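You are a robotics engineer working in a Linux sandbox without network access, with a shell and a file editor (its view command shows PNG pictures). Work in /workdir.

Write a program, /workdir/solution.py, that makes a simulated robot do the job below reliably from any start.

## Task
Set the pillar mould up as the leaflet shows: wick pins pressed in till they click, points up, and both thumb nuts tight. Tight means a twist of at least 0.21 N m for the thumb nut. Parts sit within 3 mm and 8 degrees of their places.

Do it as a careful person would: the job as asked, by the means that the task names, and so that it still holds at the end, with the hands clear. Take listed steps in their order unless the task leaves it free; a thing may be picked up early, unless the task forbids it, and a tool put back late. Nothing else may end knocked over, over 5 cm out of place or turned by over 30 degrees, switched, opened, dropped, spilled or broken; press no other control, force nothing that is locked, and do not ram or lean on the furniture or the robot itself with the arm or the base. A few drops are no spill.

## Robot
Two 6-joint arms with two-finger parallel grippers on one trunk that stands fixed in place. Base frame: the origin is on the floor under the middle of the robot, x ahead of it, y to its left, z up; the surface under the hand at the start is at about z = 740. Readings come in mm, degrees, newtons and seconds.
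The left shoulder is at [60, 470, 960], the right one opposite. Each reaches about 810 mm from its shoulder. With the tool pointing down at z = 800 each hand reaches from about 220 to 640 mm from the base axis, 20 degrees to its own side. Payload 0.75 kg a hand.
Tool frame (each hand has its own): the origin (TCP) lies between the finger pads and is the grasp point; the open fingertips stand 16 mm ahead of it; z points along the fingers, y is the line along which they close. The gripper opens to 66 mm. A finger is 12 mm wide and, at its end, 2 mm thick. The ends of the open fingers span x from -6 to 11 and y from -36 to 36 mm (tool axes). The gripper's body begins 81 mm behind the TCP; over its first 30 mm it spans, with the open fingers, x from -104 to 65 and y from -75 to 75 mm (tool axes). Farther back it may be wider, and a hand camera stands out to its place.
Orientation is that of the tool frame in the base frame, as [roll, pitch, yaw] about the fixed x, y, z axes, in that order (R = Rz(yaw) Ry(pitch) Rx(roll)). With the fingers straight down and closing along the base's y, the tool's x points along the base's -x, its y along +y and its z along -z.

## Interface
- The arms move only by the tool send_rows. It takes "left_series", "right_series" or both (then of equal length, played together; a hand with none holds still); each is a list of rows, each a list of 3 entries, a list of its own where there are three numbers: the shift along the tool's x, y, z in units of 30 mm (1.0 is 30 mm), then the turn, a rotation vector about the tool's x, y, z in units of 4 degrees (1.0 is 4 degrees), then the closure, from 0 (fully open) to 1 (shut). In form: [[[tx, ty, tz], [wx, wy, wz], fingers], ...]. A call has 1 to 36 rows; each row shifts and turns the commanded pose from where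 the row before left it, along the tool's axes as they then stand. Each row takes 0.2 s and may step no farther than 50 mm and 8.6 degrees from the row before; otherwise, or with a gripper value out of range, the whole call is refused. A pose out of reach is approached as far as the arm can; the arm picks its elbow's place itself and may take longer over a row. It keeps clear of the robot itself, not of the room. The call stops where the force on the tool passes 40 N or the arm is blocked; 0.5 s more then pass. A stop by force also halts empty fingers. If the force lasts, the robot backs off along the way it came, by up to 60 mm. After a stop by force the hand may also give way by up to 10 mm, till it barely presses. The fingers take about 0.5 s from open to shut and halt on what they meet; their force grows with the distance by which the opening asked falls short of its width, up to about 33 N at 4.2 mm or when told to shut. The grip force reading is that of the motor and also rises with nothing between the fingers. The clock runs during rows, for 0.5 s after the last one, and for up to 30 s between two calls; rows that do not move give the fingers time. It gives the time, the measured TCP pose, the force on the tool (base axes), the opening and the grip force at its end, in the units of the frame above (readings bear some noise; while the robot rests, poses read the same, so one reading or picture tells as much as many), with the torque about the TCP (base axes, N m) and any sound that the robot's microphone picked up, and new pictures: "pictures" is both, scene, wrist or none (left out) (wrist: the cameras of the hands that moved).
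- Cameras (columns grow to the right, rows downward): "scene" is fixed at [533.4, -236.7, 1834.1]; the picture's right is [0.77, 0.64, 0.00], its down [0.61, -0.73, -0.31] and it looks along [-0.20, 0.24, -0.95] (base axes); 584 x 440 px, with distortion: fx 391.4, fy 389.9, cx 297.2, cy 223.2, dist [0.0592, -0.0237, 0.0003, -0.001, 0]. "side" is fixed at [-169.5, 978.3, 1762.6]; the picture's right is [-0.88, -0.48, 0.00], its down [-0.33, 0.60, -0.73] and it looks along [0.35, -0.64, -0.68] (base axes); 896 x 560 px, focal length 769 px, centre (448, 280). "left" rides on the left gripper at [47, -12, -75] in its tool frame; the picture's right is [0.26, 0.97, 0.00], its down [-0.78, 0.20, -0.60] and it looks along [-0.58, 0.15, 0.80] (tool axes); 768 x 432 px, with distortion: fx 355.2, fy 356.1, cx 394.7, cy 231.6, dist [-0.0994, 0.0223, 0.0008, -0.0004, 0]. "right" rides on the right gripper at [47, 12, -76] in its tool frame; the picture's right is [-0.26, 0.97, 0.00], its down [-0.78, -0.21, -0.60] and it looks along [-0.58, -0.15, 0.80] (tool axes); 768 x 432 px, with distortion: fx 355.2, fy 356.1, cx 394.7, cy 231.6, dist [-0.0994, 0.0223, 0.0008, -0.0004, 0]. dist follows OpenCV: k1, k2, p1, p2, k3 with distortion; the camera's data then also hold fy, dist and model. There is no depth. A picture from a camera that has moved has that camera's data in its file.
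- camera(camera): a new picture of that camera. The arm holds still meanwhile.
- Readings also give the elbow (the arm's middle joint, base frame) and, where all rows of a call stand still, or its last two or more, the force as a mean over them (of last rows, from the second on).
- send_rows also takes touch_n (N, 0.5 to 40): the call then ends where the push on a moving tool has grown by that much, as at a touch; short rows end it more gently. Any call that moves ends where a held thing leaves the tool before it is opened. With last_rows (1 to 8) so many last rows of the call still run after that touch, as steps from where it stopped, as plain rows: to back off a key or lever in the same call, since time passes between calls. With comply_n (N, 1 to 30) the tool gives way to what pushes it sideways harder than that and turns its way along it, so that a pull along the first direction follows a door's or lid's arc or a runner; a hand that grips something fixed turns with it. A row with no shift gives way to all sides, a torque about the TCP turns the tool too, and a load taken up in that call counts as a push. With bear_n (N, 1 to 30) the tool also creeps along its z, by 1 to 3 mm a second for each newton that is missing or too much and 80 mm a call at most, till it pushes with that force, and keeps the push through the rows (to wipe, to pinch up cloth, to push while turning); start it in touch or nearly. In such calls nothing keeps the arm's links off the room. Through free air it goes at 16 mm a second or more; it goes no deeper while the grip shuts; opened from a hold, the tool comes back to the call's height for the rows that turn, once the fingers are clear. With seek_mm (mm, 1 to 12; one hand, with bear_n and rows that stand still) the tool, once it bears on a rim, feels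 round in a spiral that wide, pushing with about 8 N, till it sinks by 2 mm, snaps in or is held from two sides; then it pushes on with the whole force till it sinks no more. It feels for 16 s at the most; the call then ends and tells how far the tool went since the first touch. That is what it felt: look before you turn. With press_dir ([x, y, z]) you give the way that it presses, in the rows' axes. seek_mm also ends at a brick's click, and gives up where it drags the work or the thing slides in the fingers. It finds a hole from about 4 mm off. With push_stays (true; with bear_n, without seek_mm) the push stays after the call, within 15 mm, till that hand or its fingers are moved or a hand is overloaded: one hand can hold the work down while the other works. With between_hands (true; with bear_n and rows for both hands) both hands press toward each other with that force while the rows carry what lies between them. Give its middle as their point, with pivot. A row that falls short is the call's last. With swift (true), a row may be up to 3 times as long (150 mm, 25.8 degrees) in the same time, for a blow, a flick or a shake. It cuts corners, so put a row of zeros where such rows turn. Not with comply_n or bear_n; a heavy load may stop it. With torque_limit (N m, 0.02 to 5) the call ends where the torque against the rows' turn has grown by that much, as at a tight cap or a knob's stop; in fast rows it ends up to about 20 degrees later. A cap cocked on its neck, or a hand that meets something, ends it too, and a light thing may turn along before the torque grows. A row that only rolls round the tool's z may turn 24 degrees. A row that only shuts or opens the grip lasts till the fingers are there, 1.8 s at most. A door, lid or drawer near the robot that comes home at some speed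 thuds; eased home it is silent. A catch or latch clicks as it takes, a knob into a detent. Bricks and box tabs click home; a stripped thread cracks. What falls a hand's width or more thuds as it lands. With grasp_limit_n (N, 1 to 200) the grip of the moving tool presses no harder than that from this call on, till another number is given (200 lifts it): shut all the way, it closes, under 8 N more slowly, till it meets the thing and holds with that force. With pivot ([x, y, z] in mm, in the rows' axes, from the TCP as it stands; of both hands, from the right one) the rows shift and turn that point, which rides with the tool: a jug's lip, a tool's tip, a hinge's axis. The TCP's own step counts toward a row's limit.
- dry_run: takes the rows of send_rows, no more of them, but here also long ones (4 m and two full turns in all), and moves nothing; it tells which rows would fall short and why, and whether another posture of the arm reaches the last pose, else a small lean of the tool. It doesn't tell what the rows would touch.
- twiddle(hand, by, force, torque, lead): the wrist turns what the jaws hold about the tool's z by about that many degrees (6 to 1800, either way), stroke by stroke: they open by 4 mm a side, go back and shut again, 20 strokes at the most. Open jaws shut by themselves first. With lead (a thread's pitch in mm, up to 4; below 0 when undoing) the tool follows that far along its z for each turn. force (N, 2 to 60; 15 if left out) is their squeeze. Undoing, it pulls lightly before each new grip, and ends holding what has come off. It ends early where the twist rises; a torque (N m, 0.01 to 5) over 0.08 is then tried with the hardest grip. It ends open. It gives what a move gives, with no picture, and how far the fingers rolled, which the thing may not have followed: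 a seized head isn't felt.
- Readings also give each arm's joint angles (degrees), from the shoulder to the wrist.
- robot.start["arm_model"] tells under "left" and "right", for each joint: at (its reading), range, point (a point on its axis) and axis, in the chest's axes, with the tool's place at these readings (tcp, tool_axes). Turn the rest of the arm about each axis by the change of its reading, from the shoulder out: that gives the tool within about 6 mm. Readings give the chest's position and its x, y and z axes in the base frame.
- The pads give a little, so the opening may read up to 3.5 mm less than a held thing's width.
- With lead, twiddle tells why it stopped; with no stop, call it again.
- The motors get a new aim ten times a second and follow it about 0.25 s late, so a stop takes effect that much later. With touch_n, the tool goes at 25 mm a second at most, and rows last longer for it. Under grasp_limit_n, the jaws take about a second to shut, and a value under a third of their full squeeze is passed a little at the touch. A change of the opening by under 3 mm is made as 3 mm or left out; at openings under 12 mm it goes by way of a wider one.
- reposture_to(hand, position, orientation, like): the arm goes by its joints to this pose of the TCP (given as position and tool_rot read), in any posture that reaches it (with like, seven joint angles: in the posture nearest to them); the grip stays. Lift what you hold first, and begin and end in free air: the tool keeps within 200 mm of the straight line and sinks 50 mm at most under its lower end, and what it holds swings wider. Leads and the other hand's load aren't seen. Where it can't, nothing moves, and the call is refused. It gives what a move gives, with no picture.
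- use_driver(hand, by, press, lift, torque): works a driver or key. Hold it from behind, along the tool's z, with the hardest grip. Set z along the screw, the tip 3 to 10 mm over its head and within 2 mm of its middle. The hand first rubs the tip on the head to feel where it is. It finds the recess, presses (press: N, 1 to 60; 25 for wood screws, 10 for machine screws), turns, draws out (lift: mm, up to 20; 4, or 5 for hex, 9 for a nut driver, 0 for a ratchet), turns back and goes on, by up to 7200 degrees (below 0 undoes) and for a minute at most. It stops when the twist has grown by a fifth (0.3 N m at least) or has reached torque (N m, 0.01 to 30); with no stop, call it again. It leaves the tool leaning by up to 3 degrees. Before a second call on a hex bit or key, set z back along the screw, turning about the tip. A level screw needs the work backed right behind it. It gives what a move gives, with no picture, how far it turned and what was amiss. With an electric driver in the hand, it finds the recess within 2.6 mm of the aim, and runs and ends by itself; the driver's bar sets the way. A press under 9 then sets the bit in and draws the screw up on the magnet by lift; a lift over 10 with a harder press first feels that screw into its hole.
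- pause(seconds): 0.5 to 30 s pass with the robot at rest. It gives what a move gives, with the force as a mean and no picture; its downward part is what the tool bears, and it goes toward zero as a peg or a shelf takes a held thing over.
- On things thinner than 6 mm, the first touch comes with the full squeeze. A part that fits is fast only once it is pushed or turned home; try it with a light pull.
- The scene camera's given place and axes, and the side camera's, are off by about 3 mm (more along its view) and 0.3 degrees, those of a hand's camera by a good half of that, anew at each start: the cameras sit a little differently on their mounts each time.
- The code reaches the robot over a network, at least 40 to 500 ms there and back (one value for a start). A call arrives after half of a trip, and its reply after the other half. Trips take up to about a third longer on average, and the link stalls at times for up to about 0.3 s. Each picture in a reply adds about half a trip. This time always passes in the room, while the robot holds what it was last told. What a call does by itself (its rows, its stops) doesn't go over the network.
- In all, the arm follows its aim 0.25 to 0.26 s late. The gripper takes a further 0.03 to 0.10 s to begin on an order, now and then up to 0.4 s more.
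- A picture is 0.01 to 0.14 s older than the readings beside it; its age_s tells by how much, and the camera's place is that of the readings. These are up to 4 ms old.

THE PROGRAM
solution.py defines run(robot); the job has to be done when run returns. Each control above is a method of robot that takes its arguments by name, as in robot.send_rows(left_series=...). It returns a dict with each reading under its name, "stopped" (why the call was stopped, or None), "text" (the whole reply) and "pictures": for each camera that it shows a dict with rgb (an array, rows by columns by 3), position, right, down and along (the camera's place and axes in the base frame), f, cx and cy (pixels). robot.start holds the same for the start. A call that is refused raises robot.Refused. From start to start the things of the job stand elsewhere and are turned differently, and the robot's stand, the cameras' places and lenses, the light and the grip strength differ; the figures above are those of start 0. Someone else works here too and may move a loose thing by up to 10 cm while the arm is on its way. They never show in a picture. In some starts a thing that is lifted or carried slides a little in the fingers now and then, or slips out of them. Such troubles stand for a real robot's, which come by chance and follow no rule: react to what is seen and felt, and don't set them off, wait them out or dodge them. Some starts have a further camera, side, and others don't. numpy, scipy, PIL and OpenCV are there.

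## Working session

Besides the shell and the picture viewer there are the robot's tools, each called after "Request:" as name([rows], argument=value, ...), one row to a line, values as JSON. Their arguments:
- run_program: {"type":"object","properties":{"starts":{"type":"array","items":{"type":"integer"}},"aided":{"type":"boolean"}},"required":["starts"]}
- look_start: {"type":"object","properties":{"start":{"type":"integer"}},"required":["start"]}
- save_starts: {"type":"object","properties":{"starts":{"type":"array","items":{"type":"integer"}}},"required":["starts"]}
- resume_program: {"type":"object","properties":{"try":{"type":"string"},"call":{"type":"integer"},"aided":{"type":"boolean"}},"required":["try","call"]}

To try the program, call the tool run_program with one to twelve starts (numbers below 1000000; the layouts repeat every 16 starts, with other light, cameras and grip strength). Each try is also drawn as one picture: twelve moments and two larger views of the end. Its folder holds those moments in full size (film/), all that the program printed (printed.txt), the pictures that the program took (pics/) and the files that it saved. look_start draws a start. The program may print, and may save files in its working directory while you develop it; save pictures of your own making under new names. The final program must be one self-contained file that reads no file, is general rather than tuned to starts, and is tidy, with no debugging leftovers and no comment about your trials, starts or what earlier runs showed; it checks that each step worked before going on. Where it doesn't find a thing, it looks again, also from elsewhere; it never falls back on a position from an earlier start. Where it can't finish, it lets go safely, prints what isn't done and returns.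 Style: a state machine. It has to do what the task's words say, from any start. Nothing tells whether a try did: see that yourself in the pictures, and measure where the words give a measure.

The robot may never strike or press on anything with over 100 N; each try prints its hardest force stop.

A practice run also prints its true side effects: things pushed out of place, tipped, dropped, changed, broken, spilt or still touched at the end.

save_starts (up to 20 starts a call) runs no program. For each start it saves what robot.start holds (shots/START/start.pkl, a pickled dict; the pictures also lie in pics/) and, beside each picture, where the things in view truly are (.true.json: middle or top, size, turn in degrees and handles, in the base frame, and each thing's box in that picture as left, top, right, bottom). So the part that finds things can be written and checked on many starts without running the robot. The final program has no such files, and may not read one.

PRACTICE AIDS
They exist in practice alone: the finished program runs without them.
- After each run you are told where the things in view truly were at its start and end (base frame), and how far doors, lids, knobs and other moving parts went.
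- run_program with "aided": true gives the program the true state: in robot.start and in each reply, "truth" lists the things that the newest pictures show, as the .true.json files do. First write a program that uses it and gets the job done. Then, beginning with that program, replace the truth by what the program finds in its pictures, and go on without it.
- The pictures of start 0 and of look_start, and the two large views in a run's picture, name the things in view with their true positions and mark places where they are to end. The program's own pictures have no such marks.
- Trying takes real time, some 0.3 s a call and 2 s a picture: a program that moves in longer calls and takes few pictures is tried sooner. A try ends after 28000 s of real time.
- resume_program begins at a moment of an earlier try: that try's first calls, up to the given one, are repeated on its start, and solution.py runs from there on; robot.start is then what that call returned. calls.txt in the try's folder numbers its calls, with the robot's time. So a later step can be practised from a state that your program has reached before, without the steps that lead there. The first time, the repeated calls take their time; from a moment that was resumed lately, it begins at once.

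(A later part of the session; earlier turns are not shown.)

```bash
cd /workdir && cat src/20_vision.py src/30_arm.py
```

```text
# ---------------------------------------------------------------- pictures and outline fitting

class View:
    """A picture with its lens and the place that the readings give for its camera."""

    def __init__(self, picture):
        self.rgb = np.asarray(picture["rgb"], np.float32)
        self.size = np.array(self.rgb.shape[1::-1])
        self.focal = np.array([picture["f"], picture.get("fy", picture["f"])], float)
        self.middle = np.array([picture["cx"], picture["cy"]], float) - 0.5
        self.dist = np.array(picture.get("dist", np.zeros(5)), float)
        left, _, right = np.linalg.svd(np.array([picture["right"], picture["down"], picture["along"]], float).T)
        self.place = pose(picture["position"], left @ right)
        self.blurred = {}

    def project(self, points):
        x, y = np.moveaxis(points[..., :2] / np.maximum(points[..., 2:], 1e-3), -1, 0)
        k1, k2, p1, p2, k3 = self.dist
        r2 = np.minimum(x * x + y * y, 2.5)
        gain = 1 + r2 * (k1 + r2 * (k2 + r2 * k3))
        x, y = np.clip(x, -5, 5), np.clip(y, -5, 5)
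        return np.stack([x * gain + 2 * p1 * x * y + p2 * (r2 + 2 * x * x),
                         y * gain + p1 * (r2 + 2 * y * y) + 2 * p2 * x * y], -1) * self.focal + self.middle

    def rays(self, pixels):
        matrix = np.array([[self.focal[0], 0, self.middle[0]], [0, self.focal[1], self.middle[1]], [0, 0, 1]])
        flat = cv2.undistortPointsIter(np.asarray(pixels, float).reshape(-1, 1, 2), matrix, self.dist, None, None,
                                       (cv2.TERM_CRITERIA_COUNT, 20, 0)).reshape(-1, 2)
        return np.c_[flat, np.ones(len(flat))]

    def shows(self, pixels, border=3):
        return np.all((pixels > border) & (pixels < self.size - 1 - border), -1)

    def colours(self, pixels, blur=0.0):
        if blur not in self.blurred:
            self.blurred[blur] = cv2.GaussianBlur(self.rgb, (0, 0), blur) if blur else self.rgb
        count = pixels.size // 2
        grid = np.resize(pixels.astype(np.float32), (count // 256 + 1, 256, 2))
        values = cv2.remap(self.blurred[blur], grid, None, cv2.INTER_LINEAR, borderMode=cv2.BORDER_REPLICATE)
        return values.reshape(-1, 3)[:count].reshape(pixels.shape[:-1] + (3,))


class Outline:
    """The visible outline of some shapes: points in the thing's frame, their pixels and outward normals.

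    covers lists (cam_frame, shape) for every solid that may stand in front, with no pose for the thing's own.
    """

    def __init__(self, view, cam_thing, shapes, covers, spacing=4.0, margin=1.2):
        eye = inv(cam_thing)[:3, 3]
        parts = []
        for number, shape in enumerate(shapes):
            edges, share = shape.outline(eye, spacing / view.focal[0])
            first, second = shape.corners[edges[:, 0]], shape.corners[edges[:, 1]]
            near, far = np.linalg.norm(first - eye, axis=1), np.linalg.norm(second - eye, axis=1)
            share = share * near / (share * near + (1 - share) * far)
            tint = np.zeros(3) if shape.tint is None else shape.tint
            part = np.c_[first + (second - first) * share[:, None], unit(second - first),
                         np.tile(np.r_[shape.centre, tint, number], (len(share), 1)), edges, share]
            parts.append(part[(part[:, 2] > shape.heights[0]) & (part[:, 2] < shape.heights[1])])
        table = np.vstack(parts)
        seen = apply(cam_thing, table[:, :3])
        keep = (seen[:, 2] > 15) & view.shows(view.project(seen))
        for cam_cover, cover in covers:
            own = [k for k, shape in enumerate(shapes) if cam_cover is None and cover.distance(shape.centre) < 0.01]
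            ask = np.flatnonzero(keep & ~np.isin(table[:, 12], own))
            cover_cam = inv(cam_thing if cam_cover is None else cam_cover)
            keep[ask] = ~cover.hides(cover_cam[:3, 3], apply(cover_cam, seen[ask]), margin)
        self.table = table = table[keep]
        self.points, self.tints, self.owner = table[:, :3], table[:, 9:12].astype(np.float32), table[:, 12].astype(int)
        self.pixels = view.project(apply(cam_thing, self.points))
        along = unit(view.project(apply(cam_thing, self.points + 0.05 * table[:, 3:6])) - self.pixels)
        inward = view.project(apply(cam_thing, self.points + 0.01 * (table[:, 6:9] - self.points))) - self.pixels
        normals = np.c_[along[:, 1], -along[:, 0]]
        self.normals = normals * -np.sign((normals * inward).sum(1, keepdims=True))

    def contrast(self, change):
        """How well colour changes (inside minus outside, one row for each point) suit the shapes."""
        plain = ~self.tints.any(1)[:, None]
        return np.where(plain, np.sqrt((change * change).sum(-1) / 3), np.einsum("nkc,nc->nk", change, self.tints))

    def edges(self, view, reach):
        """Offset along each normal to the best edge, and that edge's strength (0 where there is none)."""
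        step, gap = (0.5, 4) if reach <= 6 else (1.0, 3)
        offsets = np.arange(-reach - gap * step / 2, reach + gap * step / 2 + 0.01, step)
        along = self.normals[:, ::-1] * (1, -1)
        grid = self.pixels[:, None] + offsets[None, :, None] * self.normals[:, None]
        profile = sum(view.colours(grid + k * along[:, None], 0.6) for k in (-1.2, 0, 1.2)) / 3
        strength = self.contrast(profile[:, :-gap] - profile[:, gap:])
        offsets = (offsets[:-gap] + offsets[gap:])[1:-1] / 2
        before, here, after = strength[:, :-2], strength[:, 1:-1], strength[:, 2:]
        peaks = np.where((here > before) & (here >= after) & (here > 0), here, 0)
        best = (np.sqrt(peaks) * np.exp(-0.5 * (offsets / reach) ** 2)).argmax(1)
        rows = np.arange(len(best))
        before, here, after = before[rows, best], here[rows, best], after[rows, best]
        shift = np.clip(0.5 * (after - before) / np.maximum(2 * here - before - after, 1e-6), -0.5, 0.5)
        return offsets[best] + step * shift, peaks[rows, best]


class Fit:
    """A fitted pose, with the share and number of outline points that lie on an edge of the picture."""

    def __init__(self, cam_thing, hits=(), owner=(), spread=None):
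        self.pose = cam_thing
        self.hits, self.owner = np.asarray(hits, bool), np.asarray(owner, int)
        self.count = int(self.hits.sum())
        self.share = self.count / max(len(self.hits), 1)
        self.spread = np.eye(6) * 1e4 if spread is None else spread

    def good(self, share=0.6, count=25):
        return self.share >= share and self.count >= count

    def only(self, numbers):
        mine = np.isin(self.owner, numbers)
        return Fit(self.pose, self.hits[mine], self.owner[mine], self.spread)


def sweep(view, cam_thing, shapes, covers, radius, turns=(0,), pixels=3.0, frame=np.eye(4)):
    """Best pose on a grid of shifts in the x-y plane of a frame on the thing, and of turns about its z."""
    best, plane = (-np.inf, cam_thing), (cam_thing @ frame)[:3, :3]
    for turn in turns:
        start = cam_thing @ frame @ pose(rotation=rot_z(turn)) @ inv(frame)
        outline = Outline(view, start, shapes, covers, 4.0)
        if len(outline.points) > 160:
            outline = Outline(view, start, shapes, covers, len(outline.points) / 35)
        if len(outline.points) < 8:
            continue
        seen = apply(start, outline.points)
        step = pixels * np.median(seen[:, 2]) / view.focal[0]
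        line = np.arange(-np.ceil(radius / step), np.ceil(radius / step) + 1) * step
        shifts = box(line, line, [0])
        shifts = shifts[np.linalg.norm(shifts, axis=1) <= radius + step / 2]
        grid = view.project((seen[:, None] + (shifts @ plane.T)[None]).astype(np.float32))
        across = 0.9 * pixels * outline.normals[:, None]
        blur = round(0.45 * pixels, 1)
        strength = outline.contrast(view.colours(grid - across, blur) - view.colours(grid + across, blur))
        score = (strength / (np.abs(strength) + 20) * view.shows(grid, 0)).sum(0) / (len(seen) + 8)
        score *= 1 - 0.15 * (np.linalg.norm(shifts, axis=1) / radius) ** 2
        if score.max() > best[0]:
            best = (score.max(), pose(plane @ shifts[score.argmax()]) @ start)
    return best[1]


def fit_outline(view, start, shapes, covers, prior, slack, reaches=(12, 7, 4, 2.5), frame=np.eye(4), faint=5.0):
    """Fits the shapes' outline to the picture's edges, from start.

    slack tells how far the pose may differ from prior, along and about the axes of a frame on the thing.
    """
    carry = np.kron(np.eye(2), frame[:3, :3].T)
    carry[:3, 3:] = frame[:3, :3].T @ np.radians(np.cross(np.eye(3), frame[:3, 3])).T
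    carry /= np.asarray(slack, float)[:, None]
    cam_thing, stiffness = start, carry.T @ carry
    for reach in reaches:
        outline = Outline(view, cam_thing, shapes, covers, 3.0 if reach < 5 else 5.0)
        if len(outline.points) < 6:
            return Fit(cam_thing)
        offsets, strength = outline.edges(view, reach)
        goal = (outline.pixels * outline.normals).sum(1) + offsets
        trust = np.clip(strength / (3 * faint), 0, 1) ** 2 * (strength > faint)
        for scale in (reach / 2, reach / 3, reach / 4, reach / 5):
            seen = apply(cam_thing, outline.points)
            here = (view.project(seen) * outline.normals).sum(1)
            slopes = np.stack([(view.project(seen + 0.01 * axis) * outline.normals).sum(1) - here
                               for axis in cam_thing[:3, :3].T], 1) / 0.01
            slopes = np.c_[slopes, np.radians(np.cross(outline.points, slopes))]
            miss = goal - here
            weight = trust / (1 + (miss / (1.5 * scale)) ** 2) ** 2 / (2 * scale) ** 2
            normal = slopes.T @ (slopes * weight[:, None]) + stiffness
            change = np.linalg.solve(normal, slopes.T @ (weight * miss) + stiffness @ twist_of(inv(cam_thing) @ prior))
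            cam_thing = cam_thing @ from_twist(change)
    hits = (np.abs(miss - slopes @ change) < 1.2) & (strength > faint)
    return Fit(cam_thing, hits, outline.owner, np.linalg.inv(normal))


# ---------------------------------------------------------------- one arm

DOWN = np.diag([-1.0, 1.0, -1.0])
UPPER_ARM, FOREARM, HAND = np.array([59.55, 0.0, 300.0]), 300.0, 199.7
JOINT_RANGE = np.array([[-170, 170], [-95, 68], [36, 165], [-165, 165], [8, 122], [-168, 168]])
JOINT_PLAY = np.array([0.3, 2.1, 0.8, 0.3, 0.3, 0.35])
JOINT_STIFFNESS = np.radians([130.0, 130.0, 231.0, 30.0, 70.0, 15.0])
FULL_OPENING = 66.0


class Trouble(Exception):
    """A step did not work."""


class Arm:
    """Drives one arm. Friction lets each joint rest anywhere in a band about its aim; the aims make up for that."""

    def __init__(self, robot, side):
        self.robot, self.side = robot, side
        self.mirror = 1 if side == "right" else -1
        self.shoulder = np.array([60.0, -470.0 * self.mirror, 960.0])
        self.offsets = np.zeros(6)
        self.sag, self.play = np.array([0, 0.5, 0, 0, 0, 0]), JOINT_PLAY.copy()
        self.closure, self.load, self.hold = 0.0, None, None
        self.read(robot.start)
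        self.aim = self.joints.copy()
        self.mount = inv(self.tool) @ View(robot.start["pictures"][side]).place

    def links(self, joints):
        """The elbow, the wrist and the tool's pose."""
        turn = rot_z(self.mirror * joints[0]) @ rot_y(joints[1])
        elbow = self.shoulder + turn @ UPPER_ARM
        turn = turn @ rot_y(joints[2])
        wrist = elbow + FOREARM * turn[:, 2]
        turn = turn @ rot_z(self.mirror * joints[3]) @ rot_y(joints[4]) @ rot_z(self.mirror * joints[5])
        return elbow, wrist, pose(wrist + HAND * turn[:, 2], turn)

    def forward(self, joints):
        return self.links(joints)[2]

    def inverse(self, tool):
        """Joint angles for a pose; the elbow comes out straight where the pose is too far."""
        wrist = tool[:3, 3] - HAND * tool[:3, 2] - self.shoulder
        upper, crank = norm(UPPER_ARM), np.arctan2(UPPER_ARM[0], UPPER_ARM[2])
        bend = np.arccos(np.clip((wrist @ wrist - upper ** 2 - FOREARM ** 2) / (2 * upper * FOREARM), -1, 1))
        lean = np.arctan2(norm(wrist[:2]), wrist[2]) - np.arctan2(FOREARM * np.sin(bend), upper + FOREARM * np.cos(bend))
        rest = (rot_z(bearing(wrist)) @ rot_y(np.degrees(lean + bend))).T @ tool[:3, :3]
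        return np.array([self.mirror * bearing(wrist), np.degrees(lean - crank), np.degrees(bend + crank),
                         self.mirror * bearing(rest[:2, 2]), np.degrees(np.arccos(np.clip(rest[2, 2], -1, 1))),
                         self.mirror * bearing((-rest[2, 0], rest[2, 1]))])

    def solve(self, tool):
        return self.inverse(tool) - self.offsets

    def reaches(self, tool, margin=0.0):
        joints = self.solve(tool)
        return bool(np.all((joints > JOINT_RANGE[:, 0] + margin * np.array([1, 1, 2, 1, 1, 1]))
                           & (joints < JOINT_RANGE[:, 1] - margin)))

    def jacobian(self, joints):
        """Shift (mm) and turn (degrees) of the tool for a degree of each joint."""
        here = self.forward(joints)
        moved = [self.forward(joints + 0.01 * step) for step in np.eye(6)]
        return np.array([np.r_[there[:3, 3] - here[:3, 3], rotvec(there[:3, :3] @ here[:3, :3].T)] for there in moved]).T / 0.01

    @property
    def tool(self):
        return self.forward(self.joints + self.offsets)

    def read(self, reply):
        turn = Rotation.from_euler("xyz", reply[self.side + "_tool_rot"], degrees=True).as_matrix()
        self.joints = self.inverse(pose(reply[self.side + "_position"], turn))
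        self.opening = reply[self.side + "_gripper_width"]
        self.reply = reply

    def send(self, aims, **options):
        """Runs through joint aims, a row or more for each. Tells whether all were run."""
        rows, last = [], self.forward(self.aim)
        for aim in aims:
            goal = self.forward(aim)
            twist = twist_of(inv(last) @ goal)
            count = int(max(norm(twist[:3]) / 48, norm(twist[3:]) / 8.4)) + 1
            for step in range(count):
                shift = rot(-twist[3:] * step / count) @ twist[:3] / count
                rows.append([(shift / 30).tolist(), (twist[3:] / count / 4).tolist(), self.closure])
            last = goal
        self.aim = np.array(aims[-1])
        for first in range(0, len(rows), 36):
            self.read(self.robot.send_rows(**{self.side + "_series": rows[first:first + 36]}, **options))
            if self.reply["stopped"] or "out of reach" in self.reply["text"]:
                self.aim = self.joints.copy()
                return False
        return True

    def follow(self, path, learn=True, **options):
        """Moves the joints along a path, taking up each joint's play before it has to turn."""
        start = last = self.joints
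        lean = np.clip(2 * (self.aim + self.sag - self.joints) / self.play, -0.6, 0.6)
        aims = []
        for joints in path:
            lean, before = np.where(np.abs(joints - last) > 0.01, np.sign(joints - last), lean), lean
            if not aims and (np.abs(lean - before) * self.play).max() > 1:
                aims.append(last - self.sag + 0.4 * lean * self.play)
            aims.append(joints - self.sag + 0.5 * lean * self.play)
            last = joints
        done = self.send(aims + aims[-1:], **options)
        if done and learn:
            miss = (self.joints - last) * (np.abs(lean) == 1)
            if np.abs(last - start).max() > 4:
                self.sag += miss
            else:
                self.sag += 0.5 * miss
                self.play = np.clip(self.play - 0.4 * lean * miss, 0.5 * JOINT_PLAY, 1.7 * JOINT_PLAY)
        return done

    def nudge(self, goal, point=(0, 0, 0), slack=(0.3, 0.3, 1.0, 0.6, 0.6, 0.4)):
        """A small correction of the tool's point, by those joints that are worth the risk of moving them."""
        tool, slopes = self.tool, self.jacobian(self.joints + self.offsets)
        slopes[:3] += np.cross(np.radians(slopes[3:].T), tool[:3, :3] @ point).T
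        slopes /= np.array(slack)[:, None]
        error = np.r_[apply(goal, point) - apply(tool, point), rotvec(goal[:3, :3] @ tool[:3, :3].T)] / slack
        lean = self.aim + self.sag - self.joints
        options = []
        for used in itertools.product((0, 1), repeat=6):
            step = np.linalg.lstsq(slopes * used, error, rcond=None)[0] * used
            doubt = np.where(step * lean < 0, 0.05 + 0.06 * self.play, 0.04) * used
            options.append((norm(error - slopes @ step) ** 2 + norm(slopes * doubt) ** 2, step))
        return self.follow([self.joints + min(options[1:], key=lambda option: option[0])[1]])

    def glide(self, goal, step=15.0, **options):
        """Moves the tool along a straight line."""
        start = self.tool
        twist = twist_of(inv(start) @ goal)
        count = int(max(norm(twist[:3]) / step, norm(twist[3:]) / 6)) + 1
        return self.follow([self.solve(start @ from_twist(twist * (k + 1) / count)) for k in range(count)], **options)

    def settle(self, goal, point=(0, 0, 0), across=0.6, along=1.5, tries=8):
        """Nudges the tool's point to within so many mm of its goal, sideways and in height."""
        for _ in range(tries):
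            miss = apply(goal, point) - apply(self.tool, point)
            if norm(miss[:2]) < across and abs(miss[2]) < along and norm(twist_of(inv(goal) @ self.tool)[3:]) < 1:
                return True
            self.nudge(goal, point, (across / 2, across / 2, along / 2, 0.5, 0.5, 0.4))
        return False

    def press(self, goal, force):
        """Pushes down on what the tool rests on, and keeps the tool over goal."""
        joints = self.solve(at_height(goal, self.tool[2, 3]))
        slopes = self.jacobian(joints)
        torque = -force * np.degrees(slopes[2]) / 1000
        lean = np.clip(np.linalg.solve(slopes, [0, 0, -20, 0, 0, 0]), -1, 1) * (force > 0)
        aim = joints - self.sag + 0.5 * lean * self.play + torque / JOINT_STIFFNESS
        return self.send([(self.aim + aim) / 2, aim, aim])

    def grip(self, opening):
        self.closure = float(np.clip(1 - opening / FULL_OPENING, 0, 1))
        self.send([self.aim] * 2)

    def look(self):
        """A picture of the hand's camera, with the camera's corrected place."""
        view = View(self.robot.camera(camera=self.side)["pictures"][self.side])
        view.place = self.tool @ self.mount
        return view
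```

```bash
cd /workdir && cat src/40_room.py src/50_calibrate.py src/60_skills.py
```

```text
# ---------------------------------------------------------------- the things on the table, and ways between them

class Thing:
    def __init__(self, name, model, place):
        self.name, self.model, self.place = name, model, place
        self.foot = place[2, 3]

    @property
    def position(self):
        return self.place[:3, 3]


def gap(a_b, solids_a, cloud_b, solids_b):
    """Distance between two groups of solids, with b's edges given as points."""
    cloud, corners = apply(a_b, cloud_b), apply(inv(a_b), np.vstack([solid.corners for solid in solids_a]))
    return min([solid.distance(cloud).min() for solid in solids_a] + [solid.distance(corners).min() for solid in solids_b])


def pointing(yaw, tilt=0.0):
    """Tool axes: the fingers point down, and by tilt towards the heading yaw, away from the camera's side."""
    return rot_z(yaw) @ rot_y(-tilt) @ DOWN


class Room:
    """What is known about the things, and moves of an arm that keep clear of them."""

    def __init__(self):
        self.things = []

    def clearance(self, arm, tool, jaws, ignore=(), load=None):
        """Distance of the forearm, the gripper and a load (model, pose in the tool) from everything else."""
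        elbow, wrist, _ = arm.links(arm.inverse(tool))
        forearm = np.linspace(elbow, wrist, 5)
        groups = [(tool, jaws + GRIPPER, 260.0)]
        if load:
            groups.append((tool @ load[1], load[0].solids, load[0].radius + 30))
        least = 100.0
        for place, solids, radius in groups:
            least = min(least, *(apply(place, solid.corners)[:, 2].min() - TABLE for solid in solids))
            for thing in self.things:
                if thing not in ignore and norm(thing.position - place[:3, 3]) < radius + thing.model.radius:
                    least = min(least, gap(inv(place) @ thing.place, solids, thing.model.cloud, thing.model.solids))
                    if thing.model is LEAFLET:
                        least = min(least, thing.model.solids[0].distance(apply(inv(thing.place), forearm)).min() - 45)
        return least

    def routes(self, arm, goal):
        """Ever wider ways to goal, as lists of joint angles."""
        def above(tool, height, back):
            inward = unit((arm.shoulder - tool[:3, 3]) * (1, 1, 0))
            tool = pose(inward * back) @ raised(tool, max(height - tool[2, 3], 0))
            for _ in range(20):
                if arm.solve(tool)[2] < JOINT_RANGE[2, 0]:
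                    tool = pose(inward * 8) @ tool
            return arm.solve(tool)

        yield [arm.joints, arm.solve(goal)]
        low = min(arm.tool[2, 3], goal[2, 3])
        for back, height in itertools.product((0, 70, 140), np.arange(low + 30, max(1100, low + 40), 40)):
            yield [arm.joints, above(arm.tool, height, back), above(goal, height, back), arm.solve(goal)]

    def travel(self, arm, goal, margin=18.0):
        jaws, load = fingers(arm.opening), arm.load and (arm.load.model, arm.hold)
        ends = np.array([arm.tool[:3, 3], goal[:3, 3]])
        best, best_path = margin / 3, None
        for route in self.routes(arm, goal):
            path = np.vstack([np.linspace(a, b, int(np.abs((b - a) / (1.5, 1.5, 2, 3, 3, 3.5)).max()) + 2)[1:]
                              for a, b in zip(route, route[1:])])
            least = margin
            for joints in path[np.argsort(np.arange(len(path)) % 5, kind="stable")]:
                tool = arm.forward(joints + arm.offsets)
                allowance = max(0.0, margin - 0.3 * np.linalg.norm(ends - tool[:3, 3], axis=1).min())
                least = min(least, self.clearance(arm, tool, jaws, [arm.load], load) + allowance)
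                if least <= best:
                    break
            if least > best:
                best, best_path = least, path
            if best >= margin:
                break
        if best_path is None:
            raise Trouble("no clear way for the %s arm" % arm.side)
        if not arm.follow(list(best_path[::-1][::2][::-1])):
            raise Trouble("the %s arm was stopped on its way" % arm.side)

    def covers(self, view, arm, target):
        """Every solid that may hide the target in this view, with its pose in the camera's frame."""
        cam_room = inv(view.place)
        found = [(inv(arm.mount), solid) for solid in fingers(arm.opening)] if arm else []
        for thing in self.things:
            place = inv(arm.mount) @ arm.hold if arm and thing is arm.load else cam_room @ thing.place
            found += [(None if thing is target else place, solid) for solid in thing.model.solids]
        return found

    def sight(self, view, arm, thing, radius=8.0, turns=(0,)):
        """Finds a standing thing near its known place, and notes where it is."""
        cam_room, covers, marks = inv(view.place), self.covers(view, arm, thing), thing.model.marks
        prior = cam_room @ at_height(levelled(thing.place), thing.foot)
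        start = sweep(view, prior, marks, covers, radius, turns, 2.0 if radius < 15 else 3.0)
        fit = fit_outline(view, start, marks, covers, start, (6, 6, 1.5, 0.3, 0.3, 4), (7, 4, 2.5, 2.5))
        if fit.good():
            thing.place = view.place @ fit.pose
        return fit


# ---------------------------------------------------------------- calibration

OFFSET_SPREAD = np.array([1.0, 0.5, 0.5, 3.0, 2.0, 4.0])


def fit_mount(view, mount):
    """The camera's pose in the tool, corrected so that the open fingers stand where the picture shows them."""
    cam_tool, parts = inv(mount), fingers(FULL_OPENING)
    start = sweep(view, cam_tool, parts[:2], [(cam_tool, part) for part in parts[2:]], 7)
    return fit_outline(view, start, parts[:2], [(start, part) for part in parts[2:]], cam_tool,
                       (3, 3, 3, 0.01, 0.01, 0.01), (20, 12, 7, 4, 2.5))


def solve_offsets(arm, sightings, rough):
    """Joint offsets that make all sightings (joints, fit) of a thing agree, and that thing's place."""
    floor = np.diag([0.4, 0.4, 0.4, 0.1, 0.1, 0.1]) ** 2
    weights = [np.linalg.cholesky(np.linalg.inv(fit.spread + floor)).T for _, fit in sightings]

    def place(values):
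        return rough @ pose(values[6:9], rot_z(values[9]))

    def misses(values):
        seen = [arm.forward(joints + values[:6]) @ arm.mount @ fit.pose for joints, fit in sightings]
        return np.concatenate([weight @ twist_of(inv(one) @ place(values)) for weight, one in zip(weights, seen)]
                              + [values / np.r_[OFFSET_SPREAD, 5, 5, 1.5, 1.5]])

    values = least_squares(misses, np.r_[arm.offsets, np.zeros(4)], loss="soft_l1", f_scale=2).x
    return values[:6], place(values)


# ---------------------------------------------------------------- picking and placing

TILTS = (0, 5, 10, 15, 20, 25, 30)


def rest_pose(arm, swing=0.0):
    return pose(arm.shoulder + 175 * heading(swing * arm.mirror) + (0, 0, 100), pointing(swing * arm.mirror))


def grasp_of(model, turn, tilt):
    """The tool's pose in the frame of a thing that it holds."""
    axes = pointing(model.across + 90 + turn, tilt)
    return pose(np.array([0, 0, model.grip - 8]) - axes @ (0 if model is NUT else 2, 0, 8), axes)


def jaw_gap(model):
    return min(model.width + 22, FULL_OPENING)


class Hands:
    """What the two arms can do with the things in the room."""

    def __init__(self, robot):
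        self.robot, self.room = robot, Room()
        self.arms = self.left, self.right = Arm(robot, "left"), Arm(robot, "right")

    def park(self, arm):
        if norm(arm.tool[:3, 3] - rest_pose(arm)[:3, 3]) > 60:
            self.room.travel(arm, rest_pose(arm))

    def travel(self, arm, goal):
        self.park(self.left if arm is self.right else self.right)
        self.room.travel(arm, goal)

    def best_grasp(self, arm, thing, place, tilt, opening, lift):
        """The best way to hold the thing at place, clear of the others and in reach up to lift: (cost, grasp) or None."""
        options, jaws = [], fingers(opening)
        for turn in np.arange(0, 360, thing.model.period):
            grasp = grasp_of(thing.model, turn, tilt)
            tool = place @ grasp
            if arm.reaches(tool, 3) and arm.reaches(raised(tool, lift), 2):
                space = min(self.room.clearance(arm, raised(tool, up), jaws, [thing]) for up in (0, lift / 2, lift))
                if space > 1:
                    options.append((60 / min(space, 20) + (arm.solve(tool)[5] / 70) ** 2, grasp))
        return min(options, key=lambda option: option[0], default=None)

    def plan(self, arm, thing, goal, lift, tilts=TILTS):
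        """Grasps for taking the thing and for setting it at goal, with the tool as upright as can be, or None."""
        for tilt in tilts:
            take = self.best_grasp(arm, thing, levelled(thing.place), tilt, jaw_gap(thing.model), max(thing.model.lift, 38))
            leave = take and self.best_grasp(arm, thing, goal, tilt, thing.model.width + 10, lift)
            if leave:
                return take[1], leave[1]
        return None

    def pick(self, arm, thing, grasp):
        model = thing.model
        arm.grip(FULL_OPENING)
        self.travel(arm, raised(levelled(thing.place) @ grasp, 45))
        if not self.sight(arm, thing).good():
            raise Trouble("the %s is not where it was" % thing.name)
        arm.closure = 1 - jaw_gap(model) / FULL_OPENING
        above = raised(thing.place @ grasp, 25)
        arm.glide(above, 8)
        arm.settle(above, across=1.5, along=3)
        if not self.sight(arm, thing).good():
            raise Trouble("the %s is not where it was" % thing.name)
        arm.glide(raised(thing.place @ grasp, 3), 6)
        arm.settle(thing.place @ grasp, across=0.7, along=1.0)
        arm.grip(0)
        if abs(arm.opening - model.width) > 3.6:
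            raise Trouble("the fingers missed the %s" % thing.name)
        arm.load, arm.hold = thing, inv(arm.tool) @ thing.place
        arm.hold[1, 3] -= apply(arm.hold, (0, 0, model.grip - 8))[1]
        arm.glide(pose(thing.place[:3, 2] * model.lift) @ arm.tool, 5)

    def sight(self, arm, thing, view=None):
        view = view or arm.look()
        if thing.model is not PIN:
            return self.room.sight(view, arm, thing)
        covers, hole = self.room.covers(view, arm, thing), pose((0, 0, 26))
        prior = inv(view.place) @ thing.place
        start = sweep(view, prior, PIN.marks, covers, 7, pixels=2.0)
        fit = fit_outline(view, start, PIN.marks, covers, prior, (2.5, 2.5, 1, 2, 2, 0.01), (9, 6, 4, 2.5), hole)
        if fit.good():
            thing.place = view.place @ fit.pose
        return fit

    def check_hold(self, arm, view):
        """Finds how the load sits between the fingers."""
        covers, marks = self.room.covers(view, arm, arm.load), arm.load.model.marks
        prior, pads = inv(arm.mount) @ arm.hold, inv(arm.hold) @ pose((2, 0, 10), rot((90, 0, 0)))
        start = sweep(view, prior, marks, covers, 4, (0, -2, 2), 2.0, pads)
        fit = fit_outline(view, start, marks, covers, prior, (2, 2, 0.5, 3, 1, 3), (7, 4, 2.5, 2.5), pads)
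        if fit.good(0.5, 15):
            arm.hold = arm.mount @ fit.pose
        return fit

    def lower(self, arm, goal, point, step=2.5, give=2.0):
        """Goes down to goal in short steps, till the load rests on something. Tells how far above goal it ends."""
        height = arm.tool[2, 3]
        while height > goal[2, 3] and arm.tool[2, 3] < height + give:
            height = max(min(height, arm.tool[2, 3]) - step, goal[2, 3])
            known = arm.sag.copy(), arm.play.copy()
            arm.nudge(at_height(goal, height), point, (0.3, 0.3, 0.6, 0.5, 0.5, 0.4))
            if arm.tool[2, 3] > height + give:
                arm.sag, arm.play = known
        return arm.tool[2, 3] - goal[2, 3]

    def calibrate(self, arm, base):
        """Looks at the base from several sides, to learn how far the arm's readings are off."""
        target, goals = base.position + (0, 0, 30), []
        for swing, tilts in ((0, (15, 30, 45)), (-40, (-10, 5, 20, 35)), (-85, (15, 0, 30)), (40, (20, 5, 35)), (85, (-10, 5, 20))):
            for share, tilt, distance in itertools.product((1, 0.8, 0.6, 0.4, 0.2), tilts, (300, 360, 430)):
                axes = pointing(bearing(target - arm.shoulder) + swing * share, tilt)
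                goal = pose(target - axes @ (unit((-0.4, -0.11 * arm.mirror, 0.9)) * distance + arm.mount[:3, 3]), axes)
                if arm.reaches(goal, 3) and self.room.clearance(arm, goal, fingers(FULL_OPENING)) > 45:
                    goals.append(goal)
                    break
        mounts, sightings, rough = [], [], base.place
        for goal in goals:
            self.travel(arm, goal)
            view = arm.look()
            mounts += [fit.pose for fit in [fit_mount(view, arm.mount)] if fit.good()]
            if mounts:
                arm.mount = inv(pose(np.median(mounts, axis=0)[:3, 3], mounts[0][:3, :3]))
            covers, prior = self.room.covers(view, arm, base), inv(arm.tool @ arm.mount) @ base.place
            start = sweep(view, prior, BASE.marks[:3], covers, *((15, (0,)) if sightings else (60, (0, -5, 5))))
            fit = fit_outline(view, start, BASE.marks, covers, prior, (30, 30, 10, 3, 3, 5), (20, 12, 7, 4, 2.5))
            if fit.good(0.75, 100):
                sightings.append((arm.joints, fit))
                arm.offsets, base.place = solve_offsets(arm, sightings, rough)
        return len(sightings) >= 3
```

```bash
cd /workdir && cat dev/x_log.py dev/x_setup.py dev/x_pins.py dev/x_drag.py dev/f.py; cat dev/x_layouts.py
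```

```text
import pickle,sys,time
np.set_printoptions(suppress=True,linewidth=200,precision=2)
_LOG=open('log.txt','w'); _N=[0]; _STATE={'truth':None}
def note(*a): print(_N[0],*a,file=_LOG,flush=True)
def _chain():
    f=sys._getframe(2); n=[]
    while f and f.f_code.co_name!='run': n.append(f.f_code.co_name); f=f.f_back
    return '<'.join([x for x in n if x not in('send','follow','wrapped')][:3])
class Spy:
    def __init__(s,robot): s.r=robot; s.start=robot.start; s.Refused=robot.Refused; s.n=0
    def __getattr__(s,name):
        def call(**kw):
            r=getattr(s.r,name)(**kw); _N[0]+=1
            if r.get('truth'): _STATE['truth']=r['truth']
            if name=='camera': note('camera',kw['camera'],_chain()); return r
            side=kw.get('hand') or ('left' if 'left_series' in kw else 'right')
            extra=[l for l in r['text'].split('\n') if l and not l.startswith(('t:','left_','right_','chest','picture','truth','stops so')) and 'joints allow' not in l]
            note(_chain(),side[0],'t%.0f'%r['t'],np.array(r[side+'_position']),'F',np.array(r[side+'_wrist_force']).round(),'w',r[side+'_gripper_width'],int(r[side+'_finger_force']),' | '.join(extra)[:300])
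            return r
        return call
_fit=fit_outline
def fit_outline(view,start,shapes,covers,prior,*a,**k):
    f=_fit(view,start,shapes,covers,prior,*a,**k); who=sys._getframe(1).f_code.co_name
    if who=='fit_mount' or view.size[0]!=768: return f
    note('   fit',who,'%.2f'%f.share,f.count,'d',twist_of(inv(prior)@f.pose).round(1))
    if not hasattr(view,'im'): view.im=cv2.resize(view.rgb[:,:,::-1].astype(np.uint8),None,fx=2,fy=2,interpolation=cv2.INTER_CUBIC); view.n=_N[0]
    for p in (Outline(view,f.pose,shapes,covers,4).pixels+0.5)*2-0.5: cv2.circle(view.im,(int(round(p[0])),int(round(p[1]))),1,(0,255,0) if f.share>0.6 else (255,0,255),-1)
    cv2.imwrite('fit_%04d.jpg'%view.n,view.im[::-1,::-1],[cv2.IMWRITE_JPEG_QUALITY,88])
    return f
def tru(name,near=None):
    T=[t for t in _STATE['truth'] or [] if name in t['name']]
    if near is not None: T=sorted(T,key=lambda t:norm(np.array(t['centre'][:2])-near[:2]))[:1]
    return [(t['centre'],t['yaw'],t['tilt']) for t in T]
def setup(robot):
    H=Hands(Spy(robot)); seen=[t for t in robot.start['truth']]
    lay=max(LAYOUTS.values(),key=lambda L:sum((t['name'],t['centre'][0],t['centre'][1]) in [l[:3] for l in L] for t in seen))
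    M={'mould base':BASE,'bridge bar':BAR,'washer':WASHER,'wick pin':PIN,'thumb nut':NUT,'parts board':BOARD,'pin block':BLOCK,'leaflet':LEAFLET}
    M.update({k+' mould tube':v for k,v in TUBES.items()})
    H.room.things=[Thing(n,M[n],pose((x,y,z),rot_z(a))) for n,x,y,z,a in lay]
    for A in H.arms: H.park(A)
    return H,(lambda m:[t for t in H.room.things if t.model is m])
def run(robot):
    H,of=setup(robot); A=H.left; base=of(BASE)[0]; block=of(BLOCK)[0]
    H.calibrate(A,base); note(A.offsets)
    for pin,x in zip(of(PIN),SEAT_X.values()):
        site=pose((x,0,SEAT_TOP))
        take,leave=H.plan(A,pin,base.place@raised(site,-12),45)
        H.pick(A,pin,take); note('hold',twist_of(A.hold@take),tru('wick pin',A.tool[:3,3]))
        site=site@leave@inv(take)
        for d in (-80,-100):
            H.travel(A,pose((d,0,10))@A.tool if d==-80 else pose((-20,0,60))@A.tool); H.check_hold(A,A.look())
        H.travel(A,raised(base.place@site,25)@inv(A.hold))
        for h in (8,5):
            v=A.look(); H.sight(A,base,v); g=base.place@site@inv(A.hold)
            if h==8: A.glide(raised(g,h),5)
            else: A.settle(raised(g,7),A.hold[:3,3],along=3)
        left=H.lower(A,raised(g,-13),A.hold[:3,3]); note('lowered to',left-13,tru('wick pin',A.tool[:3,3]))
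        for F in (2,4,6,8,10,12,14,16) if left<8 else ():
            A.press(g,F); e=twist_of(inv(base.place@site)@A.tool@A.hold); note('press',F,e,tru('wick pin',A.tool[:3,3]))
            if 'heard' in A.reply['text'] or e[2]<-19: break
        A.press(g,0); A.grip(20); A.glide(raised(A.tool,75),8); A.load=None
        pin.place=base.place@pose((x,0,18)); H.sight(A,pin); note(tru('wick pin',A.tool[:3,3]))
def trail(direction,length,arm_len=220.):
    """poses of the post's frame (x outward) along a straight drag"""
    s=np.arange(0,length+1,10.)
    a=np.degrees(2*np.arctan(np.tan(np.radians(direction)/2)*np.exp(-s/arm_len)))
    return [pose(d*heading(direction),rot_z(direction-b)) for d,b in zip(s,a)]
def run(robot):
    H,of=setup(robot); A=H.left; base=of(BASE)[0]
    H.calibrate(A,base)
    for end,d,l in ((180,0,100),(0,-90,50),(0,90,120),(0,60,80),(180,120,80),(180,45,60)):
        P=levelled(base.place)@pose(rotation=rot_z(end))@pose((122,0,84)); tr=trail(d,l); turn=yaw_of(tr[-1])
        G=min([pose(rotation=pointing(d-turn/2+k))@pose((-3,0,0)) for k in (90,-90)],key=lambda G:abs(A.solve(P@G)[5]))
        A.grip(44); H.travel(A,raised(P@G,50)); H.sight(A,base)
        P=base.place@pose(rotation=rot_z(end))@pose((122,0,84))
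        A.glide(P@G,8); A.settle(P@G,across=1,along=3); A.grip(0); note('before',tru('base'),'post',P[:2,3],'plan',end,d,l,'turn',turn)
        for k in range(1,len(tr),2):
            A.follow([A.solve(P@t@G) for t in tr[k:k+2]],learn=False); t=tr[min(k+1,len(tr)-1)]
            note('   lag',twist_of(inv(P@t@G)@A.tool),'moved %.0f'%norm(A.tool[:2,3]-(P@G)[:2,3]),tru('base'))
        A.press(A.tool,0); A.grip(44); A.glide(raised(A.tool,85),10)
        H.travel(A,pose(base.position+(-130,60,230),pointing(-25))); b=tru('base')[0]; base.place=pose((b[0][0],b[0][1],740),rot_z(b[1])); H.sight(A,base)
        note('after',base.position,yaw_of(base.place))
# f.py run cols scale x,y,w,h n n n ... : crops of fit overlays (upright, 2x)
import sys,cv2,glob,os,numpy as np
run,cols,sc,box,*ns=sys.argv[1:]; cols=int(cols); sc=float(sc); x,y,w,h=map(int,box.split(',')) if ',' in box else (0,0,1536,864)
d=sorted(glob.glob(f'/workdir/runs/*{run}'))[-1]; ims=[]
if os.path.exists('/workdir/tmp/a.png'): os.remove('/workdir/tmp/a.png')
for n in ns:
    im=cv2.imread(f'{d}/fit_{int(n):04d}.jpg')[y:y+h,x:x+w]; im=cv2.resize(im,None,fx=sc,fy=sc,interpolation=cv2.INTER_AREA if sc<1 else cv2.INTER_CUBIC)
    cv2.putText(im,n,(4,16),0,0.55,(0,255,255),1); ims.append(im)
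H,W=ims[0].shape[:2]; M=np.zeros(((len(ims)+cols-1)//cols*H,cols*W,3),np.uint8)
for k,i in enumerate(ims): M[k//cols*H:k//cols*H+H,k%cols*W:k%cols*W+W]=i
cv2.imwrite('/workdir/tmp/a.png',M)
LAYOUTS={0: [('mould base', 379.0, 114.0, 740.0, 172.0), ('square mould tube', 425.0, 449.0, 740.0, -119.0), ('round mould tube', 298.0, 496.0, 740.0, -5.0), ('hexagonal mould tube', 295.0, 298.0, 740.0, -42.0), ('bridge bar', 421.0, -274.0, 766.0, -112.0), ('washer', 372.0, -167.0, 762.0, -112.0), ('washer', 352.0, -218.0, 762.0, -112.0), ('wick pin', 509.0, 378.0, 748.0, -93.0), ('wick pin', 506.0, 328.0, 748.0, -93.0), ('wick pin', 504.0, 279.0, 748.0, -93.0), ('thumb nut', 332.0, -268.0, 762.0, -112.0), ('thumb nut', 312.0, -318.0, 762.0, -112.0), ('parts board', 379.0, -258.0, 740.0, -112.0), ('leaflet', 657.0, 67.0, 740.0, -91.0), ('pin block', 508.0, 329.0, 740.0, -93.0)], 1: [('mould base', 536.0, 4.0, 740.0, 60.0), ('square mould tube', 433.0, 254.0, 740.0, -42.0), ('round mould tube', 527.0, 290.0, 740.0, 134.0), ('hexagonal mould tube', 370.0, -103.0, 740.0, 150.0), ('bridge bar', 579.0, -401.0, 766.0, -115.0), ('washer', 536.0, -292.0, 762.0, -115.0), ('washer', 514.0, -341.0, 762.0, -115.0), ('wick pin', 640.0, 343.0, 748.0, -100.0), ('wick pin', 631.0, 294.0, 748.0, -100.0), ('wick pin', 622.0, 245.0, 748.0, -100.0), ('thumb nut', 491.0, -390.0, 762.0, -115.0), ('thumb nut', 468.0, -439.0, 762.0, -115.0), ('parts board', 539.0, -382.0, 740.0, -115.0), ('leaflet', 794.0, -77.0, 740.0, -87.0), ('pin block', 633.0, 295.0, 740.0, -100.0)], 2: [('mould base', 396.0, 19.0, 740.0, -79.0), ('square mould tube', 350.0, 318.0, 740.0, 143.0), ('round mould tube', 474.0, 443.0, 740.0, 93.0), ('hexagonal mould tube', 514.0, 101.0, 740.0, 15.0), ('bridge bar', 493.0, -321.0, 766.0, -96.0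), ('washer', 417.0, -231.0, 762.0, -96.0), ('washer', 411.0, -285.0, 762.0, -96.0), ('wick pin', 490.0, 342.0, 748.0, -77.0), ('wick pin', 502.0, 294.0, 748.0, -77.0), ('wick pin', 513.0, 245.0, 748.0, -77.0), ('thumb nut', 405.0, -339.0, 762.0, -96.0), ('thumb nut', 399.0, -392.0, 762.0, -96.0), ('pin block', 503.0, 295.0, 740.0, -77.0), ('parts board', 448.0, -316.0, 740.0, -96.0), ('leaflet', 666.0, -11.0, 740, -92)], 3: [('mould base', 503.0, 67.0, 740.0, 24.0), ('square mould tube', 401.0, 316.0, 740.0, -86.0), ('round mould tube', 394.0, 245.0, 740.0, 160.0), ('hexagonal mould tube', 621.0, 403.0, 740.0, 159.0), ('bridge bar', 469.0, -293.0, 766.0, -109.0), ('washer', 414.0, -189.0, 762.0, -109.0), ('washer', 397.0, -241.0, 762.0, -109.0), ('wick pin', 508.0, 403.0, 748.0, -78.0), ('wick pin', 519.0, 355.0, 748.0, -78.0), ('wick pin', 529.0, 306.0, 748.0, -78.0), ('thumb nut', 380.0, -292.0, 762.0, -109.0), ('thumb nut', 362.0, -343.0, 762.0, -109.0), ('pin block', 520.0, 356.0, 740.0, -78.0), ('parts board', 426.0, -279.0, 740.0, -109.0), ('leaflet', 802, 34, 740, -99)], 4: [('mould base', 534.0, 126.0, 740.0, 141.0), ('square mould tube', 798.0, 329.0, 740.0, 111.0), ('round mould tube', 465.0, 388.0, 740.0, -55.0), ('hexagonal mould tube', 567.0, 301.0, 740.0, -104.0), ('bridge bar', 544.0, -231.0, 766.0, -110.0), ('washer', 493.0, -126.0, 762.0, -110.0), ('washer', 474.0, -177.0, 762.0, -110.0), ('wick pin', 615.0, 511.0, 748.0, -99.0), ('wick pin', 606.0, 461.0, 748.0, -99.0), ('wick pin', 598.0, 412.0, 748.0, -99.0), ('thumb nut', 455.0, -227.0, 762.0, -110.0), ('thumb nut', 436.0, -278.0, 762.0, -110.0), ('parts board', 502.0, -216.0, 740.0, -110.0), ('pin block', 608.0, 462.0, 740.0, -99.0), ('leaflet', 790, 96.0, 740, -92)], 5: [('mould base', 504.0, -36.0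, 740.0, -178.0), ('square mould tube', 687.0, 214.0, 740.0, 17.0), ('round mould tube', 382.0, 150.0, 740.0, -36.0), ('hexagonal mould tube', 458.0, 430.0, 740.0, 111.0), ('bridge bar', 528.0, -245.0, 766.0, -71.0), ('washer', 421.0, -197.0, 762.0, -71.0), ('washer', 439.0, -248.0, 762.0, -71.0), ('wick pin', 536.0, 317.0, 748.0, -85.0), ('wick pin', 540.0, 268.0, 748.0, -85.0), ('wick pin', 545.0, 218.0, 748.0, -85.0), ('thumb nut', 457.0, -299.0, 762.0, -71.0), ('thumb nut', 475.0, -350.0, 762.0, -71.0), ('pin block', 542.0, 268.0, 740.0, -85.0), ('parts board', 486.0, -260.0, 740.0, -71.0), ('leaflet', 774.0, -66.0, 740, -92)], 6: [('mould base', 527.0, -127.0, 740.0, -83.0), ('square mould tube', 397.0, 65.0, 740.0, -94.0), ('round mould tube', 521.0, 96.0, 740.0, -42.0), ('hexagonal mould tube', 392.0, -58.0, 740.0, 67.0), ('bridge bar', 587.0, -468.0, 766.0, -113.0), ('washer', 540.0, -361.0, 762.0, -113.0), ('washer', 519.0, -410.0, 762.0, -113.0), ('wick pin', 585.0, 292.0, 748.0, -99.0), ('wick pin', 577.0, 243.0, 748.0, -99.0), ('wick pin', 569.0, 194.0, 748.0, -99.0), ('thumb nut', 498.0, -460.0, 762.0, -113.0), ('thumb nut', 477.0, -510.0, 762.0, -113.0), ('parts board', 546.0, -451.0, 740.0, -113.0), ('pin block', 579.0, 243.0, 740.0, -99.0), ('leaflet', 790, -157.0, 740, -92)], 7: [('mould base', 363.0, -176.0, 740.0, -12.0), ('square mould tube', 275.0, -4.0, 740.0, 62.0), ('round mould tube', 248.0, 365.0, 740.0, -74.0), ('hexagonal mould tube', 467.0, -5.0, 740.0, -89.0), ('bridge bar', 396.0, -424.0, 766.0, -75.0), ('washer', 293.0, -367.0, 762.0, -75.0), ('washer', 307.0, -420.0, 762.0, -75.0), ('wick pin', 392.0, 224.0, 748.0, -109.0), ('wick pin', 375.0, 177.0, 748.0, -109.0), ('wick pin', 359.0, 130.0, 748.0, -109.0), ('thumb nut', 320.0, -472.0, 762.0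, -75.0), ('thumb nut', 334.0, -524.0, 762.0, -75.0), ('pin block', 377.0, 177.0, 740.0, -109.0), ('parts board', 352.0, -436.0, 740.0, -75.0), ('leaflet', 702.0, -116.0, 740.0, -105.0)], 8: [('mould base', 532.0, 41.0, 740.0, -55.0), ('square mould tube', 361.0, 484.0, 740.0, 159.0), ('round mould tube', 408.0, 392.0, 740.0, -71.0), ('hexagonal mould tube', 417.0, 274.0, 740.0, 11.0), ('bridge bar', 504.0, -257.0, 766.0, -98.0), ('washer', 431.0, -166.0, 762.0, -98.0), ('washer', 423.0, -219.0, 762.0, -98.0), ('wick pin', 571.0, 342.0, 748.0, -95.0), ('wick pin', 566.0, 292.0, 748.0, -95.0), ('wick pin', 561.0, 242.0, 748.0, -95.0), ('thumb nut', 416.0, -273.0, 762.0, -98.0), ('thumb nut', 409.0, -326.0, 762.0, -98.0), ('pin block', 567.0, 293.0, 740.0, -95.0), ('parts board', 459.0, -251.0, 740.0, -98.0), ('leaflet', 790, 11.0, 740, -92)], 9: [('mould base', 300.0, 229.0, 740.0, -92.0), ('square mould tube', 505.0, 158.0, 740.0, 72.0), ('round mould tube', 540.0, 518.0, 740.0, -49.0), ('hexagonal mould tube', 322.0, 13.0, 740.0, -37.0), ('bridge bar', 415.0, -283.0, 766.0, -113.0), ('washer', 368.0, -176.0, 762.0, -113.0), ('washer', 347.0, -226.0, 762.0, -113.0), ('wick pin', 397.0, 274.0, 748.0, -82.0), ('wick pin', 404.0, 224.0, 748.0, -82.0), ('wick pin', 411.0, 175.0, 748.0, -82.0), ('thumb nut', 326.0, -275.0, 762.0, -113.0), ('thumb nut', 305.0, -325.0, 762.0, -113.0), ('pin block', 406.0, 225.0, 740.0, -82.0), ('parts board', 374.0, -266.0, 740.0, -113.0), ('leaflet', 570.0, 199.0, 740, -92)], 10: [('mould base', 510.0, 24.0, 740.0, -111.0), ('square mould tube', 621.0, 367.0, 740.0, 70.0), ('round mould tube', 342.0, 195.0, 740.0, -104.0), ('hexagonal mould tube', 371.0, -118.0, 740.0, 14.0), ('bridge bar', 520.0, -312.0, 766.0, -87.0), ('washer', 431.0, -235.0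, 762.0, -87.0), ('washer', 433.0, -289.0, 762.0, -87.0), ('wick pin', 491.0, 371.0, 748.0, -124.0), ('wick pin', 463.0, 329.0, 748.0, -124.0), ('wick pin', 435.0, 288.0, 748.0, -124.0), ('thumb nut', 436.0, -343.0, 762.0, -87.0), ('thumb nut', 438.0, -397.0, 762.0, -87.0), ('parts board', 475.0, -314.0, 740.0, -87.0), ('pin block', 465.0, 329.0, 740.0, -124.0), ('leaflet', 772.0, 42.0, 740.0, -102.0)], 11: [('mould base', 401.0, -17.0, 740.0, -127.0), ('square mould tube', 355.0, 177.0, 740.0, -87.0), ('round mould tube', 392.0, 380.0, 740.0, 70.0), ('hexagonal mould tube', 523.0, 413.0, 740.0, -117.0), ('bridge bar', 450.0, -363.0, 766.0, -78.0), ('washer', 350.0, -301.0, 762.0, -78.0), ('washer', 361.0, -354.0, 762.0, -78.0), ('wick pin', 610.0, 284.0, 748.0, -102.0), ('wick pin', 600.0, 235.0, 748.0, -102.0), ('wick pin', 589.0, 186.0, 748.0, -102.0), ('thumb nut', 372.0, -407.0, 762.0, -78.0), ('thumb nut', 383.0, -460.0, 762.0, -78.0), ('leaflet', 660.0, -171.0, 740.0, -85.0), ('parts board', 406.0, -372.0, 740.0, -78.0), ('pin block', 601.6666666666666, 235.0, 740, -102.0)], 12: [('mould base', 538.0, -116.0, 740.0, 166.0), ('square mould tube', 582.0, 411.0, 740.0, 101.0), ('round mould tube', 428.0, 70.0, 740.0, 8.0), ('hexagonal mould tube', 375.0, 229.0, 740.0, 5.0), ('bridge bar', 591.0, -403.0, 766.0, -82.0), ('washer', 496.0, -334.0, 762.0, -82.0), ('washer', 503.0, -387.0, 762.0, -82.0), ('wick pin', 479.0, 295.0, 748.0, -53.0), ('wick pin', 509.0, 255.0, 748.0, -53.0), ('wick pin', 539.0, 215.0, 748.0, -53.0), ('thumb nut', 511.0, -441.0, 762.0, -82.0), ('thumb nut', 518.0, -494.0, 762.0, -82.0), ('pin block', 510.0, 257.0, 740.0, -53.0), ('parts board', 547.0, -409.0, 740.0, -82.0), ('leaflet', 790, -146.0, 740, -92)], 13: [('mould base', 512.0, 83.0, 740.0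, 104.0), ('square mould tube', 665.0, 533.0, 740.0, -32.0), ('round mould tube', 412.0, 504.0, 740.0, 151.0), ('hexagonal mould tube', 371.0, 250.0, 740.0, 71.0), ('bridge bar', 563.0, -268.0, 766.0, -78.0), ('washer', 463.0, -206.0, 762.0, -78.0), ('washer', 475.0, -259.0, 762.0, -78.0), ('wick pin', 483.0, 396.0, 748.0, -100.0), ('wick pin', 475.0, 346.0, 748.0, -100.0), ('wick pin', 466.0, 297.0, 748.0, -100.0), ('thumb nut', 486.0, -312.0, 762.0, -78.0), ('thumb nut', 497.0, -365.0, 762.0, -78.0), ('pin block', 476.0, 347.0, 740.0, -100.0), ('parts board', 519.0, -277.0, 740.0, -78.0), ('leaflet', 782.0, 53.0, 740, -92)], 14: [('mould base', 314.0, -169.0, 740.0, 97.0), ('square mould tube', 434.0, 11.0, 740.0, -178.0), ('round mould tube', 563.0, 76.0, 740.0, -54.0), ('hexagonal mould tube', 288.0, 329.0, 740.0, -97.0), ('bridge bar', 552.0, -330.0, 766.0, -99.0), ('washer', 481.0, -236.0, 762.0, -99.0), ('washer', 473.0, -290.0, 762.0, -99.0), ('wick pin', 537.0, 304.0, 748.0, -86.0), ('wick pin', 540.0, 254.0, 748.0, -86.0), ('wick pin', 543.0, 204.0, 748.0, -86.0), ('thumb nut', 464.0, -343.0, 762.0, -99.0), ('thumb nut', 456.0, -396.0, 762.0, -99.0), ('pin block', 541.0, 255.0, 740.0, -86.0), ('parts board', 508.0, -323.0, 740.0, -99.0), ('leaflet', 746.0, -153.0, 740.0, -94.0)], 15: [('mould base', 353.0, 91.0, 740.0, -74.0), ('square mould tube', 554.0, 524.0, 740.0, 88.0), ('round mould tube', 686.0, 318.0, 740.0, -11.0), ('hexagonal mould tube', 560.0, 175.0, 740.0, 160.0), ('bridge bar', 542.0, -216.0, 766.0, -103.0), ('washer', 478.0, -118.0, 762.0, -103.0), ('washer', 465.0, -171.0, 762.0, -103.0), ('wick pin', 470.0, 428.0, 748.0, -107.0), ('wick pin', 455.0, 380.0, 748.0, -107.0), ('wick pin', 440.0, 332.0, 748.0, -107.0), ('thumb nut', 453.0, -223.0,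 762.0, -103.0), ('thumb nut', 440.0, -276.0, 762.0, -103.0), ('pin block', 457.0, 380.0, 740.0, -107.0), ('parts board', 498.0, -206.0, 740.0, -103.0), ('leaflet', 747.0, -9.0, 740.0, -80.0)]}
```

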